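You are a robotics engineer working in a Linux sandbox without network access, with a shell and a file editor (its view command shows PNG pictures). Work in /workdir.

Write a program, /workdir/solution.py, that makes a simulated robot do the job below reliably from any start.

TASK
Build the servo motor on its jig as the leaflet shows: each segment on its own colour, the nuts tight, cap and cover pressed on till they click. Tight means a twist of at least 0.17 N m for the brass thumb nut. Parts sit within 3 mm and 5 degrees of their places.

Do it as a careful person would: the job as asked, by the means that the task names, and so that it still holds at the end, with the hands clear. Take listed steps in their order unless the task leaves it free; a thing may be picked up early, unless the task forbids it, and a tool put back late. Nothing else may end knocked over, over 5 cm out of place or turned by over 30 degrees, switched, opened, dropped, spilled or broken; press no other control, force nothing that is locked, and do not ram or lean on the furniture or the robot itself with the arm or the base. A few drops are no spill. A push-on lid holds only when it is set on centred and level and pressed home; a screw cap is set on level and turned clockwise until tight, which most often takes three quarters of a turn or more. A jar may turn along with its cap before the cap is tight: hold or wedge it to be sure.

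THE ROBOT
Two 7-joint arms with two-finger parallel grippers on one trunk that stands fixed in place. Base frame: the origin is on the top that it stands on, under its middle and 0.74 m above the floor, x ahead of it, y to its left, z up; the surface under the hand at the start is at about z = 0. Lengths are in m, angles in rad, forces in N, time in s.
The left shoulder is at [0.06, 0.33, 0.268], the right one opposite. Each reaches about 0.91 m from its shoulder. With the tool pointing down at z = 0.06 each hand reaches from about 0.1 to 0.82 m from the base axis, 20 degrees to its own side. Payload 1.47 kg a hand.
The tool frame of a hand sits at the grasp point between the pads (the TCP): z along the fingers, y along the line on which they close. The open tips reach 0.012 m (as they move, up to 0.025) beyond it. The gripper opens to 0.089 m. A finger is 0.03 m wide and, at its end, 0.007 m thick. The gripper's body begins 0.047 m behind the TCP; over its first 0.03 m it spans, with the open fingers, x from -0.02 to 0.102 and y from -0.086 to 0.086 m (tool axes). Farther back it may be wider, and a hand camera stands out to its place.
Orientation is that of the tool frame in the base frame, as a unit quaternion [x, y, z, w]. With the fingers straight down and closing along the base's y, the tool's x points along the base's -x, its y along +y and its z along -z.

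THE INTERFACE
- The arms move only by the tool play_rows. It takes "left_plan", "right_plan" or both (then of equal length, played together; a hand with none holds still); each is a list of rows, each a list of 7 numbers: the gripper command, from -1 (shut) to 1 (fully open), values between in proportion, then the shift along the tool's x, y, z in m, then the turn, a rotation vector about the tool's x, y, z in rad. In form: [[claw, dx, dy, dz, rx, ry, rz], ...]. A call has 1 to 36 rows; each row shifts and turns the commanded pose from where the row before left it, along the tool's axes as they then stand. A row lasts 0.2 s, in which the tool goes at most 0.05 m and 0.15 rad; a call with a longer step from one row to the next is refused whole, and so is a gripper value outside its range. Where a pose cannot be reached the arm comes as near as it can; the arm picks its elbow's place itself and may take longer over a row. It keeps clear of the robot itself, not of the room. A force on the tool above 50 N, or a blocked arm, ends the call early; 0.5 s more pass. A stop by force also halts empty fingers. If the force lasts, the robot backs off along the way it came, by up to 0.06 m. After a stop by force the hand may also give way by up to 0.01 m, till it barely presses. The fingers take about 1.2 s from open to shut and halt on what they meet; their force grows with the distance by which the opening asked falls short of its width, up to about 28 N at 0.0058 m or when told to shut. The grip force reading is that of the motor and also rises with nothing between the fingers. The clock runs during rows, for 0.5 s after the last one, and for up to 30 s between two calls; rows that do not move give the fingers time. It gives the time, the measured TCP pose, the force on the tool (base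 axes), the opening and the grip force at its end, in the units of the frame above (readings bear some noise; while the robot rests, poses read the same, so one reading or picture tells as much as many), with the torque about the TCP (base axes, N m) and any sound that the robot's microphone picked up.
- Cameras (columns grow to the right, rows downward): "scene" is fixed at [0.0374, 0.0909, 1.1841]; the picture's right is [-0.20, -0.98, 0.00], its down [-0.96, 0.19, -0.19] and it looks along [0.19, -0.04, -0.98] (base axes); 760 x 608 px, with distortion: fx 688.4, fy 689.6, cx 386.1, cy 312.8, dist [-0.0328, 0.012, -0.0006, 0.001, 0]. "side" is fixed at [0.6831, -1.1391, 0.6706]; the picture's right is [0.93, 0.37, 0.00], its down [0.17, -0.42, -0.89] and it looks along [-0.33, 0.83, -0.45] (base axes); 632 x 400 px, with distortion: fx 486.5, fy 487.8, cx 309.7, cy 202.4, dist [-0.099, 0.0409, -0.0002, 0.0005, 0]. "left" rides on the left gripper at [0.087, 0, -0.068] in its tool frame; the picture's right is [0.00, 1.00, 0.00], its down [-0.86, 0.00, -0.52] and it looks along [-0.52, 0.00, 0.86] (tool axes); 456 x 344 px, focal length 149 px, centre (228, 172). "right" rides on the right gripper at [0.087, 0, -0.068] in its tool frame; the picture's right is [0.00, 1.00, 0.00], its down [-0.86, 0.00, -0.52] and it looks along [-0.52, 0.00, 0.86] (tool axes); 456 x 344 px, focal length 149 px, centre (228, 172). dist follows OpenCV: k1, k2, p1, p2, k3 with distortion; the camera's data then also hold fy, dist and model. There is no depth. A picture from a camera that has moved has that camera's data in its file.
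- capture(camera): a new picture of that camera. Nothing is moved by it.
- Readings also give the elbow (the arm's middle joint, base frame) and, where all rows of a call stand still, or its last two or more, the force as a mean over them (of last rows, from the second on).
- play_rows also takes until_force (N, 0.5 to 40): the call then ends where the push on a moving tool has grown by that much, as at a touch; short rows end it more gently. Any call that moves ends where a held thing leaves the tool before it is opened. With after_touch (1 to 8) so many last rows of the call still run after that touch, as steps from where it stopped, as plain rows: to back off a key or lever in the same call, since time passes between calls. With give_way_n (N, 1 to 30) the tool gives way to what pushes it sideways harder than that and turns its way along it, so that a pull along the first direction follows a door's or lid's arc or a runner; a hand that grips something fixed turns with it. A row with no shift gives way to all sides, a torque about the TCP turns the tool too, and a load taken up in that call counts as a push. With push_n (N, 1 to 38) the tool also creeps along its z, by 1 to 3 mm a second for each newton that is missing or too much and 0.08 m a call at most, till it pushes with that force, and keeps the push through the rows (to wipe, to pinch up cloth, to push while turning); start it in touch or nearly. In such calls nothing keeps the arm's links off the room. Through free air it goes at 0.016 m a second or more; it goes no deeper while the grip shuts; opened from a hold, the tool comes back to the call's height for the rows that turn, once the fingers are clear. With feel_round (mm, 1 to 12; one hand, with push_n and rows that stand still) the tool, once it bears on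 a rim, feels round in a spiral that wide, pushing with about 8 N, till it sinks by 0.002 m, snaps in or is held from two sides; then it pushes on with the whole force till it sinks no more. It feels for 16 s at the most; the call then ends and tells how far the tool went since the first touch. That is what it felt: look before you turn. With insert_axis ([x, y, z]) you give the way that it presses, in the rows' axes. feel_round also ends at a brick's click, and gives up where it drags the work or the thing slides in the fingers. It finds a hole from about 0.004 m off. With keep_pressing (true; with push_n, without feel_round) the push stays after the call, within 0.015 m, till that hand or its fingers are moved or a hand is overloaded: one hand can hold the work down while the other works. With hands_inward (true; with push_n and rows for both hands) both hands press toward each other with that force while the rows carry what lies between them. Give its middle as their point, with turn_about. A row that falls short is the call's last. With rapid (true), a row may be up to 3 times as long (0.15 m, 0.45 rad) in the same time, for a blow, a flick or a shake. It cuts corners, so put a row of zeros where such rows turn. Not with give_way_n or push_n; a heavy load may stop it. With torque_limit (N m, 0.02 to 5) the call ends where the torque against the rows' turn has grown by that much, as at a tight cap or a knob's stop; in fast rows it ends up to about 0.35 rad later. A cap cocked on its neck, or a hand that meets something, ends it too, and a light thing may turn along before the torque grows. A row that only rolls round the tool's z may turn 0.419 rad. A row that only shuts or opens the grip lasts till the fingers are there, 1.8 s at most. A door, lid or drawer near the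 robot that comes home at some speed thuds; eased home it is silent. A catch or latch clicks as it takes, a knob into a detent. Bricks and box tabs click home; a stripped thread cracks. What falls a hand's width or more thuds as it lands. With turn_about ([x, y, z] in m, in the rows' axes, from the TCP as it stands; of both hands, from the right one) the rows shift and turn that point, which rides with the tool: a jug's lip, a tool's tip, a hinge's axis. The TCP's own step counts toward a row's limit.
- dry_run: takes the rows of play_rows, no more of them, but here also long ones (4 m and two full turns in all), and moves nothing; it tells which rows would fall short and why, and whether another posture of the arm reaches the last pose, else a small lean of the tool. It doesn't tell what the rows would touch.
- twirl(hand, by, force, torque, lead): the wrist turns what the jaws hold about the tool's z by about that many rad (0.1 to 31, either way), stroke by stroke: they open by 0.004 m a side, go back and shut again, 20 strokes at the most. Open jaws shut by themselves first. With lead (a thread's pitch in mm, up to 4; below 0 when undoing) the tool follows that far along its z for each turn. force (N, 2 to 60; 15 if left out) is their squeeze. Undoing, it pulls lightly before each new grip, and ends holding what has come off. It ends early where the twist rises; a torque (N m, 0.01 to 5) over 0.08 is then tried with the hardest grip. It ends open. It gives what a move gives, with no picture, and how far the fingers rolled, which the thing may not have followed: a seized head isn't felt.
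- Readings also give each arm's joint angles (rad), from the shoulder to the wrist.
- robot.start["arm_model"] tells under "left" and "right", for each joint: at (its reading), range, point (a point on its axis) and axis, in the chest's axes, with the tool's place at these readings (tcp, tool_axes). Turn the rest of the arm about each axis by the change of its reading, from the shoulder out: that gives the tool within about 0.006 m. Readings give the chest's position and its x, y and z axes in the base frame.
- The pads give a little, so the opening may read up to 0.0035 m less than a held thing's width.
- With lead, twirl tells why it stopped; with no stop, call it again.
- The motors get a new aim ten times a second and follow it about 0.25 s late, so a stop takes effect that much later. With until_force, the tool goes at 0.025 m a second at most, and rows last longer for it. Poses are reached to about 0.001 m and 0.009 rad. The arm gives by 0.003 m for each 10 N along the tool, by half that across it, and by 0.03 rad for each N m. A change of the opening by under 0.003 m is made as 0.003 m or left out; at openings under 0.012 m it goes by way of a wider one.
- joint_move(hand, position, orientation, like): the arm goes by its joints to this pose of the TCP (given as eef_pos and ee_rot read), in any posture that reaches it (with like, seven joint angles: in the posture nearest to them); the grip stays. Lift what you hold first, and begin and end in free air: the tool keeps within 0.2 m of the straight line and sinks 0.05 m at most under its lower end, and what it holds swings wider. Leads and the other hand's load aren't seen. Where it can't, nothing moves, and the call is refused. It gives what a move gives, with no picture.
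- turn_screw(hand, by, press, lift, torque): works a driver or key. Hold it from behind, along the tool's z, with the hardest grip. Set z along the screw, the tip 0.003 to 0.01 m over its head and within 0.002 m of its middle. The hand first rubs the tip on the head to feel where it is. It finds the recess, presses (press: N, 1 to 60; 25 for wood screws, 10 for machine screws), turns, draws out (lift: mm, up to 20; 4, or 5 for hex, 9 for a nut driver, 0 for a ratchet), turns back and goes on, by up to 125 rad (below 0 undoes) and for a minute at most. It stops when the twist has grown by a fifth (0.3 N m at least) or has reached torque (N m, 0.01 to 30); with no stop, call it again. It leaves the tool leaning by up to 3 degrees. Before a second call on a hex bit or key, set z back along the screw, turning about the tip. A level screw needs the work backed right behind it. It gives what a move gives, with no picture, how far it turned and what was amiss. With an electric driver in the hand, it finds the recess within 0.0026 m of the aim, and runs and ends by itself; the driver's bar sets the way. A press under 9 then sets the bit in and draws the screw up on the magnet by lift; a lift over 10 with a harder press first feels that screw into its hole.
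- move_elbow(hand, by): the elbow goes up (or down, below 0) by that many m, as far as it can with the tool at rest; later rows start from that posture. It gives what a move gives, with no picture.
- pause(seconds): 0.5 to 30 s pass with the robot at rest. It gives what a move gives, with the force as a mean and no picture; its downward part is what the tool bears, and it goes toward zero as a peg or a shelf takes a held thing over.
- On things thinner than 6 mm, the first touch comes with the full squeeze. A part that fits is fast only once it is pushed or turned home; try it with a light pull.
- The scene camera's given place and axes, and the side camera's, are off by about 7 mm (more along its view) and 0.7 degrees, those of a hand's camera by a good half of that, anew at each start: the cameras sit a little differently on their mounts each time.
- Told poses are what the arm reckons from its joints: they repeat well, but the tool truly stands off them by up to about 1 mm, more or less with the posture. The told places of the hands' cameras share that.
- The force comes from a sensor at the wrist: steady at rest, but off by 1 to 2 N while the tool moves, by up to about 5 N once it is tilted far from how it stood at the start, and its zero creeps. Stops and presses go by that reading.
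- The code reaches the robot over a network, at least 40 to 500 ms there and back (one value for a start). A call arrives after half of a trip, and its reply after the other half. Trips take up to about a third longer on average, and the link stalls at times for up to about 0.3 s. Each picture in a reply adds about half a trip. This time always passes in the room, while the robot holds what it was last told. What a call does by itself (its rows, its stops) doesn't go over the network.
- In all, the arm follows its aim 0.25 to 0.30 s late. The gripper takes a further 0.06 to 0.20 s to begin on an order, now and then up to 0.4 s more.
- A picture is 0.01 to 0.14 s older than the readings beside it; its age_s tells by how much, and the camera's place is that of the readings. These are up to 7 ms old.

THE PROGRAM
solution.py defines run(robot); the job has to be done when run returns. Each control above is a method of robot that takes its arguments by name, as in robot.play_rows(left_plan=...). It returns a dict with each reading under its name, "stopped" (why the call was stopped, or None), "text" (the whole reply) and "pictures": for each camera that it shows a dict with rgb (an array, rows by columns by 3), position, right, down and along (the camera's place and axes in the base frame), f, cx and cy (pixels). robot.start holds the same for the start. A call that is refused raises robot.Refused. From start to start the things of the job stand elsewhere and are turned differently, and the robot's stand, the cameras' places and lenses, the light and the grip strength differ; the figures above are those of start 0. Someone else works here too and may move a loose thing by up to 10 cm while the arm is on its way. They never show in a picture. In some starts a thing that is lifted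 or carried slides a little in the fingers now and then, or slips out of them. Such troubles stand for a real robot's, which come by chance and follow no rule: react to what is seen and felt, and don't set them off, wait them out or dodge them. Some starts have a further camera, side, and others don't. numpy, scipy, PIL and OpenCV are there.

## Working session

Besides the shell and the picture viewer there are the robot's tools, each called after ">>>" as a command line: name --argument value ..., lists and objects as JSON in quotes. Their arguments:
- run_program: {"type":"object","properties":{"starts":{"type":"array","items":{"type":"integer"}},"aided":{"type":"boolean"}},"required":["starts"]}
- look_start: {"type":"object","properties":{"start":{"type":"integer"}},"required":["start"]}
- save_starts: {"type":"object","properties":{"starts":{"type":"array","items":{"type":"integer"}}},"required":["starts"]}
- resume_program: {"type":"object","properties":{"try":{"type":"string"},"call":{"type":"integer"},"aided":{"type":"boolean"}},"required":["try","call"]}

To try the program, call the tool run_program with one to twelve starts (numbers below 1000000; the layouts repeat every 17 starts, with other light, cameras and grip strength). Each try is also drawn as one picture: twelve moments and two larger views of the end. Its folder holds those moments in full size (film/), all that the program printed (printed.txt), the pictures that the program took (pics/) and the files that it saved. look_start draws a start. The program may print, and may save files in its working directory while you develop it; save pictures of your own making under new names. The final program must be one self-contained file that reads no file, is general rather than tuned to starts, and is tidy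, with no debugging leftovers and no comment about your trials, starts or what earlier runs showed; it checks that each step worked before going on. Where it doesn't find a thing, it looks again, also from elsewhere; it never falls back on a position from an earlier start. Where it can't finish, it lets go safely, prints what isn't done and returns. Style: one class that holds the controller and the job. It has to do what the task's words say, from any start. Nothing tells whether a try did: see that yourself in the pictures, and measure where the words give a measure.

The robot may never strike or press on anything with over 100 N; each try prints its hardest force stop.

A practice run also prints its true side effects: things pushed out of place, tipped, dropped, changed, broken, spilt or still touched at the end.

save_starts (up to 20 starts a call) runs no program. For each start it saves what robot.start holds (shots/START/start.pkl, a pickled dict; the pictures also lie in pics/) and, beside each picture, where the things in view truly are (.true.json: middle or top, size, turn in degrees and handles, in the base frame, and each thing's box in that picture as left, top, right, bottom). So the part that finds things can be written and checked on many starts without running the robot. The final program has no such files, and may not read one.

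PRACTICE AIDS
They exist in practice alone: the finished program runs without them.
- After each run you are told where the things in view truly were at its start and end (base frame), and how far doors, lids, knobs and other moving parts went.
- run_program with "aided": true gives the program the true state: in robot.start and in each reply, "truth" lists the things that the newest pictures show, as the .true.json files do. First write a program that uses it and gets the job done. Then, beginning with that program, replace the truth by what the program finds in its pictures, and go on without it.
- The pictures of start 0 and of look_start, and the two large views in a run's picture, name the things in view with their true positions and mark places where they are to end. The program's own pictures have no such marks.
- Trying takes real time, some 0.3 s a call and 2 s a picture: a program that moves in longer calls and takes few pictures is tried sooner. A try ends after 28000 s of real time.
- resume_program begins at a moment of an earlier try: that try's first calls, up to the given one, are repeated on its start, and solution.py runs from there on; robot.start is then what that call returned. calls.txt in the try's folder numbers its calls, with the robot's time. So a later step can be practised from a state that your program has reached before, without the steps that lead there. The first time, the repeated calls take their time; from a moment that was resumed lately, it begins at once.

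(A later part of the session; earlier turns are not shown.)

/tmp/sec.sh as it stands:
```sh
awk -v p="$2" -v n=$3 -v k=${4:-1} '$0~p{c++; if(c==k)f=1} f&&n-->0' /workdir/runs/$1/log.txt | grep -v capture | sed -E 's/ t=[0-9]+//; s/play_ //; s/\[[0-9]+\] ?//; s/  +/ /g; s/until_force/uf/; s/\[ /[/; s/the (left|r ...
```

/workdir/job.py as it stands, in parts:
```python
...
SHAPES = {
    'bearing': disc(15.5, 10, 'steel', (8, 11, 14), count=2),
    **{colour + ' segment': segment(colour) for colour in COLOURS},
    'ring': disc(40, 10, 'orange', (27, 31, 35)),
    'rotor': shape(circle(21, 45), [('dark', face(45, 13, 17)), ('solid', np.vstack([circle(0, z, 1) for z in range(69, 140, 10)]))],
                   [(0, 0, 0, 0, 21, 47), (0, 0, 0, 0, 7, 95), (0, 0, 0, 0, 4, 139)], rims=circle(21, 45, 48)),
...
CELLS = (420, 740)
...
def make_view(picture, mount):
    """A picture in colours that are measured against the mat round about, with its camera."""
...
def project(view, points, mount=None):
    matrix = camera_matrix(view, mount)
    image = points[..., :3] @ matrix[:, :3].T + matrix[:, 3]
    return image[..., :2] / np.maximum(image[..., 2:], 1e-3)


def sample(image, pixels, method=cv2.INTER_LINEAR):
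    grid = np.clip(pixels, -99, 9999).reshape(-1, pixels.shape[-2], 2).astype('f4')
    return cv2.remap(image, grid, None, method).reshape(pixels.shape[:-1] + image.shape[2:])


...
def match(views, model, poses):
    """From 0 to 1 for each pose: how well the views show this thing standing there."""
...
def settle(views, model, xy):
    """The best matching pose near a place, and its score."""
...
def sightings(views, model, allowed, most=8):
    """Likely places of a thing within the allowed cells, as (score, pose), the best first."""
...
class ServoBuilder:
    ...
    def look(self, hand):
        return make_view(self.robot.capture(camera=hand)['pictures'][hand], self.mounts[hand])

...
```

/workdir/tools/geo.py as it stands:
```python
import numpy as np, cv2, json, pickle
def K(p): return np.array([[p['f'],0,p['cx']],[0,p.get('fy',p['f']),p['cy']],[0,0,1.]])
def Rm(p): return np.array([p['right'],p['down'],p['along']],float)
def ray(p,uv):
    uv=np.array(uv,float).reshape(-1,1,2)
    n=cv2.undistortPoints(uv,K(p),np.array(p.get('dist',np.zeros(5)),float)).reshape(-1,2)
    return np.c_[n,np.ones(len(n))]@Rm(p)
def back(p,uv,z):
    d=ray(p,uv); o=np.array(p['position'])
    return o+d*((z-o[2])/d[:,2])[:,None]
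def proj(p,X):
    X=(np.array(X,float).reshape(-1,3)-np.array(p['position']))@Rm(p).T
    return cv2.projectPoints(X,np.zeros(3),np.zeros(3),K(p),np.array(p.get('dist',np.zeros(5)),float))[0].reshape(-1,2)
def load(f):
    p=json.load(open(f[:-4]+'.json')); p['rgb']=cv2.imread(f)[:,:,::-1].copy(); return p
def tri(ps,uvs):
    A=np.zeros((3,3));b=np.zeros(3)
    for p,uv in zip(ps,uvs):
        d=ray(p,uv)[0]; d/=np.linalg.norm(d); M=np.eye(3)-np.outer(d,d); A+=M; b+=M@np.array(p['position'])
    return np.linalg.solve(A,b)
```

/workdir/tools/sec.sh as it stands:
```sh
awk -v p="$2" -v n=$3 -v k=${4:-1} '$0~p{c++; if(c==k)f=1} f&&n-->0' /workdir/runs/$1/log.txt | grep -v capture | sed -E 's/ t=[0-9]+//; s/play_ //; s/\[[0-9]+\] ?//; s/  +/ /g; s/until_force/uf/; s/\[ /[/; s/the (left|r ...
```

View /workdir/v/a.png

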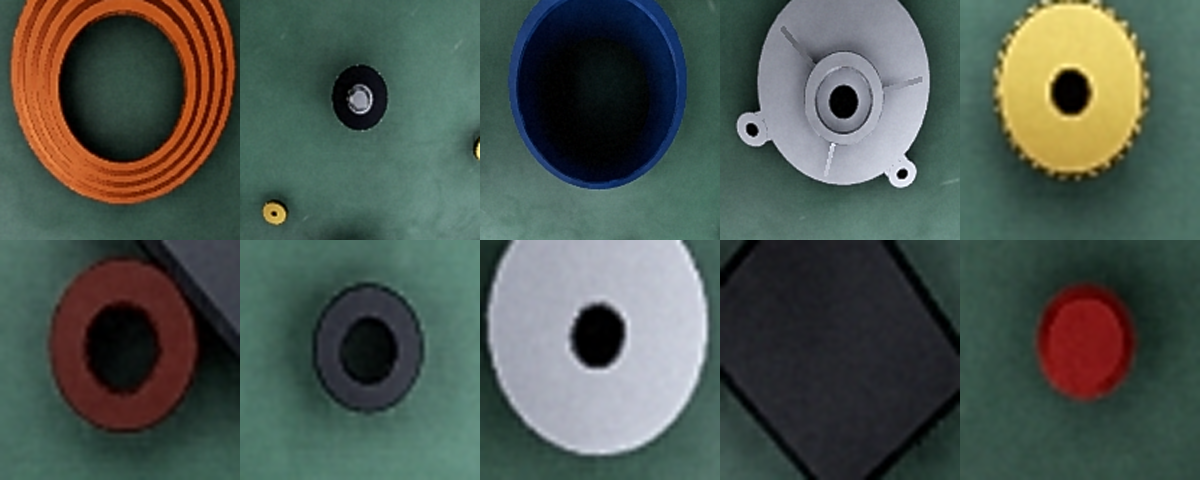

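View /workdir/v/b.png

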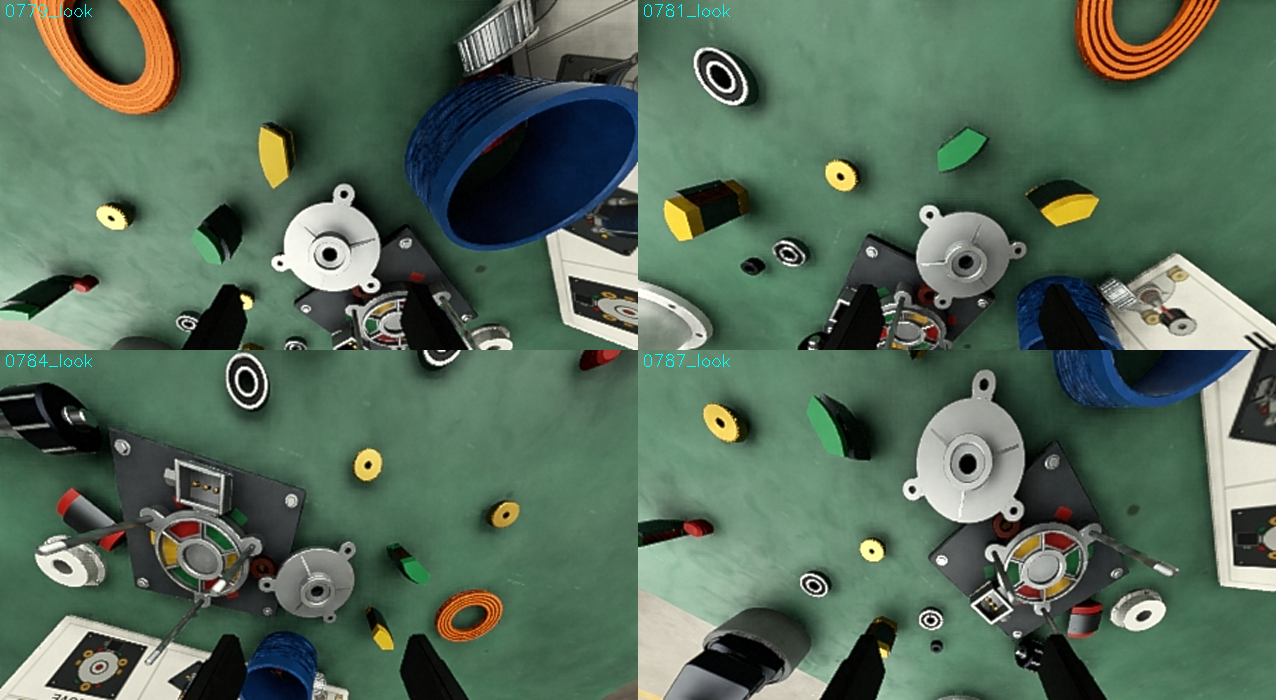

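```bash
cd /workdir; cat tools/off.py tools/recheck.py | head -60; cat > /tmp/r11.py <<'E'
import sys; sys.path[:0]=['/workdir','/workdir/tools']
from job import *
import glob,json
def load(f):
    j=json.load(open(f[:-3]+'json')); j['rgb']=cv2.imread(f)[:,:,::-1]; return make_view(j,np.array(j['mount']))
fs=sorted(glob.glob('/workdir/runs/042_start11/*look.png'))[:26]
V=[load(f) for f in fs]
m=SHAPES['rotor']; print(settle(V,m,np.array([.388,-.154])))
for s,p in sightings(V,m,np.ones(CELLS),6): print(round(s,2),np.round(p,3))
out=[]
for f,v in zip(fs,V):
    px=project(v,np.array([[.388,-.154,.04]]))[0]
    w=sample(v.weight,px[None,None])[0,0]
    if w>.25:
        im=cv2.copyMakeBorder(cv2.imread(f),60,60,60,60,0); x,y=(px+60).astype(int); out.append(cv2.resize(im[y-40:y+40,x-40:x+40],(200,200),interpolation=cv2.INTER_CUBIC)); print(f[-13:],round(float(w),2),match([v],m,np.array([[.388,-.154,0]])).round(2))
cv2.imwrite('/workdir/v/a.png',np.hstack(out[:7]))
E
python3 /tmp/r11.py
```

```text
import sys,glob,re,json,time; sys.path[:0]=['/workdir','/workdir/tools']
import numpy as np, cv2
from geo import load
import job
from job import *
np.set_printoptions(precision=1,suppress=True,linewidth=200)
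NAME={'bearing':'bearing','yellow':'yellow segment','green':'green segment','red stator':'red segment','ring':'ring','housing':'housing','rotor':'rotor','shield':'shield','seal':'seal','spacer':'spacer','pulley':'pulley','nut':'nut','cover':'cover','cap':'cap'}
def kind(n): return next((v for k,v in NAME.items() if k in n),n)
def tpose(t):
    k=kind(t['name']); c=np.array(t['centre'][:2]); y=t['yaw']*DEG
    if k=='shield': y+=np.pi/2; c=c-0.0087*heading(y)
    return np.r_[c,y]
def truth(lay):
    out=[]
    for f in glob.glob(f'/workdir/shots/{lay}/pics/*.true.json'):
        for t in json.load(open(f))['things']:
            k,p=kind(t['name']),tpose(t)
            if not any(k==a and norm(p[:2]-b[:2])<0.003 for a,b in out): out.append((k,p))
    return out
SETS=sorted([(int(re.findall(r'start(\d+)',d)[0])%17,d) for d in glob.glob('/workdir/runs/00[89]_*')])
def views(d):
    m={h:np.zeros(6) for h in('left','right')}
    return m,{h:[make_view(load(f'{d}/{h}{k}.png'),m[h]) for k in range(8)] for h in m}
import sys; sys.path.insert(0,'/workdir/tools')
from off import *
import pickle
from multiprocessing import Pool
cal=pickle.load(open('/workdir/v/survey_cal.pkl','rb'))
def one(a):
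    lay,d=a
    cv2.setNumThreads(1)
    m,V=views(d); vs=V['left']+V['right']; t=time.time()
    for h in m: m[h][:]=cal[lay][0][h] if norm(cal[lay][0][h][:3])<.02 else 0
    j=cal[lay][1]; T=truth(lay)
    G=CORNER+CELL*np.moveaxis(np.indices(CELLS),0,-1); L=placed(np.c_[(G-j[:2]).reshape(-1,2),np.zeros((G.size//2,3))],(0,0,-j[2])).reshape(*CELLS,5)
    allowed=~((abs(L[...,0]+.008)<.08)&(abs(L[...,1])<.085))
    for y in (.33,-.33): allowed&=np.linalg.norm(G-[.06,y],axis=2)>.075
    return lay,recognise(vs,{k:s.count for k,s in SHAPES.items()},allowed),T,time.time()-t
if __name__=='__main__':
    R=Pool(2).map(one,SETS); pickle.dump(R,open('/workdir/v/det.pkl','wb'))
    print('time',np.mean([r[3] for r in R]))
    for lay,th,T,_ in R:
        miss=[(k,p*1000) for k,p in T if not any(t.kind==k and norm(t.pose[:2]-p[:2])<.012 for t in th)]
        yaw=[round(wrap(t.pose[2]-p[2])/DEG) for k,p in T for t in th if 'segm' in k and t.kind==k and norm(t.pose[:2]-p[:2])<.012]
        print(lay,len(th),miss,[(t.kind,round(t.score,2)) for t in th[-3:]],yaw,[(t.pose[:2]-cal[lay][1][:2])*1000 for t in th if t.kind=='stand'])
(array([ 0.387, -0.15 ,  0.   ]), 0.1769564002752304)
0.19 [0.104 0.217 0.   ]
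0.18 [ 0.387 -0.15   0.   ]
0.17 [0.021 0.023 0.   ]
0.09 [0.439 0.058 0.   ]
0.08 [ 0.553 -0.048  0.   ]
0.06 [0.063 0.003 0.   ]
0020_look.png 0.27 [0.1]
0022_look.png 0.74 [0.14]
0036_look.png 0.28 [0.13]
0040_look.png 0.36 [0.1]
0042_look.png 0.96 [0.25]
0044_look.png 0.37 [0.14]
0046_look.png 0.49 [0.13]
0049_look.png 0.7 [0.18]
0052_look.png 0.62 [0.17]
0056_look.png 0.45 [0.11]
0058_look.png 0.47 [0.11]
0065_look.png 0.87 [0.21]
0068_look.png 0.73 [0.]
0071_look.png 0.52 [0.12]
0074_look.png 0.67 [0.24]
0076_look.png 0.48 [0.15]
```

View /workdir/v/a.png

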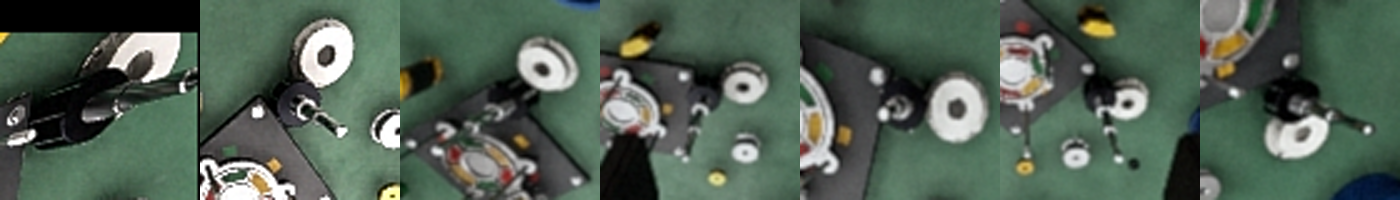

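```bash
cd /workdir; W=200 sh tools/sec.sh 042_start2 'STEP nut call 487' 36 | sed -n '14,34p'; W=200 sh tools/sec.sh 042_start7 'STEP nut call 374' 36 | sed -n '15,24p'; grep -h "twirl" runs/042_start7/log.txt | cut -c1-230 | sed -E 's/F=\[[^]]*\]//' | tail -13
```

```text
499 r [156.9 -156.7 53.8] y=-120 w=24.1 F=[-0.6, -0.1, 1.2] 
500 r [317.9 -144.2 157.5] y=-139 w=24.1 F=[-0.8, -0.4, 1.5] 
501 r [317.5 -144. 157.5] y=-139 w=24.1 F=[-0.6, -0.2, 1.3] 
502 r [317.5 -144. 157.5] y=-139 w=24.1 F=[-0.7, -0.4, 1.2] 
503 r [317.6 -143.9 151.4] y=-139 w=24.1 F=[-0.7, -0.4, 1.2] {'uf': 6} 
## over nut inhand err [0.1 0. -0.1] tilt 0
505 r [317.5 -143.5 144.7] y=-139 w=24.1 F=[-1.5, 0.2, 0.9] {'uf': 4} row 6: TOUCH
## caught nut 115.2
506 r [316.9 -143.8 140.8] y=-140 w=24.1 F=[-0.7, 0.3, 2.2] {'feel_round': 4} row 3: SANK went: [-0.0002, -0.0003, 0.0]
507 r [316.9 -143.8 140.8] y=-140 w=24.1 F=[-0.5, 0.0, 2.0] {'uf': 4} row 2: TOUCH
508 r [316.9 -143.8 140.7] y=-140 w=29.6 F=[-0.5, -0.2, 1.7] 
509 twirl r [317.1 -144. 140.4] y=-152 w=35.7 F=[-0.5, -0.1, 1.8] {'by': 31, 'torque': 0.07} the twist at the wrist rose to the torque asked for fingers rolled: 0.017 strokes: 2
510 r [316.6 -144.2 147.1] y=-152 w=35.7 F=[-0.4, -0.2, 1.5] 
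511 r [316.9 -144. 172.9] y=-152 w=35.7 F=[-0.5, -0.1, 1.6] 
512 r [316.9 -144. 172.6] y=-152 w=0.0 F=[-0.7, 0.0, 1.4] 
513 joint r [313.9 -146.9 172.3] y=-140 w=0.0 F=[-0.6, -0.2, 1.6] [0.6, -0.5, 0.0, 2.7, 0.0, 1.0, -0.1] 
514 r [314.3 -146.6 167.7] y=-140 w=0.0 F=[-0.8, -0.1, 1.6] 
515 r [313.3 -146.5 149.8] y=-140 w=0.0 F=[-0.7, 0.1, 2.1] {'uf': 6} 
516 r [313.6 -146.3 149.7] y=-140 w=0.0 F=[-0.5, 0.2, 2.0] {'uf': 4} row 2: TOUCH
## felt nut 4.9
389 r [393.6 -250.4 158.3] y=-160 w=23.6 F=[0.2, -0.2, -0.4] 
390 r [393.5 -250.4 158.3] y=-160 w=23.6 F=[0.2, -0.3, -0.5] 
391 r [393.7 -250.5 152.5] y=-160 w=23.6 F=[0.2, -0.5, -0.3] {'uf': 6} 
393 r [394. -250.4 145.4] y=-160 w=23.6 F=[0.3, -0.2, -0.4] {'uf': 4} row 7: TOUCH
## caught nut 115.2
394 r [393.3 -250. 141.1] y=-161 w=23.6 F=[1.0, -0.6, 0.3] {'feel_round': 4} row 3: SANK went: [-0.0002, 0.0001, -0.0001]
395 r [393.3 -250. 141.1] y=-161 w=23.6 F=[0.8, -0.3, 0.2] {'uf': 4} row 2: TOUCH
396 r [393.2 -250. 141. ] y=-161 w=29.6 F=[0.5, -0.3, -0.1] 
397 twirl r [393.6 -249.9 138.8] y=-11 w=35.6 F=[0.2, -0.4, -0.1] {'by': 31, 'torque': 0.07} fingers rolled: 19.373 strokes: 7
398 twirl r [393.9 -249.7 136.8] y=42 w=35.6 F=[0.4, -0.5, -0.4] {'by': 11.626999999999999, 'torque': 0.07} fingers rolled: 11.624 strokes: 5
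397 t=795 twirl r [ 393.6 -249.9  138.8] y=-11 w=35.6  {'by': 31, 'torque': 0.07}  [706]  fingers rolled: 19.373 strokes: 7
398 t=846 twirl r [ 393.9 -249.7  136.8] y=42 w=35.6  {'by': 11.626999999999999, 'torque': 0.07}  [754]  fingers rolled: 11.624 strokes: 5
428 t=961 twirl r [ 312.9 -203.4  139. ] y=-1 w=35.6  {'by': 31, 'torque': 0.07}  [845]  fingers rolled: 18.151 strokes: 7
429 t=1023 twirl r [ 312.7 -203.7  136.8] y=162 w=35.6  {'by': 12.849, 'torque': 0.07}  [897]  fingers rolled: 12.846 strokes: 6
459 t=1130 twirl r [ 313.1 -297.1  138.4] y=-11 w=35.6  {'by': 31, 'torque': 0.07}  [975]  fingers rolled: 19.722 strokes: 7
460 t=1180 twirl r [ 312.9 -296.6  135.8] y=63 w=35.6  {'by': 11.277999999999999, 'torque': 0.07}  [1024]  fingers rolled: 11.275 strokes: 5
475 t=1240 twirl r [ 394.1 -249.9  134.4] y=-172 w=36.0  {'by': 25, 'torque': 0.07}  [1090] the twist at the wrist rose to the torque asked for fingers rolled: 6.283 strokes: 5
483 t=1288 twirl r [ 312.3 -203.   136. ] y=173 w=36.4  {'by': 25, 'torque': 0.07}  [1151] the twist at the wrist rose to the torque asked for fingers rolled: 6.562 strokes: 5
491 t=1330 twirl r [ 313.  -296.1  136. ] y=83 w=36.0  {'by': 25, 'torque': 0.07}  [1204] the twist at the wrist rose to the torque asked for fingers rolled: 5.794 strokes: 4
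499 t=1354 twirl r [ 394.2 -250.3  135.2] y=138 w=35.6  {'by': 12, 'torque': 0.22}  [1236] the twist at the wrist rose to the torque asked for fingers rolled: 0.279 strokes: 2
507 t=1379 twirl r [ 312.8 -203.1  135.4] y=109 w=35.6  {'by': 12, 'torque': 0.22}  [1272] the twist at the wrist rose to the torque asked for fingers rolled: 0.367 strokes: 2
515 t=1406 twirl r [ 312.7 -296.8  135.3] y=70 w=36.8  {'by': 12, 'torque': 0.22}  [1316] the twist at the wrist rose to the torque asked for fingers rolled: 0.995 strokes: 2
```

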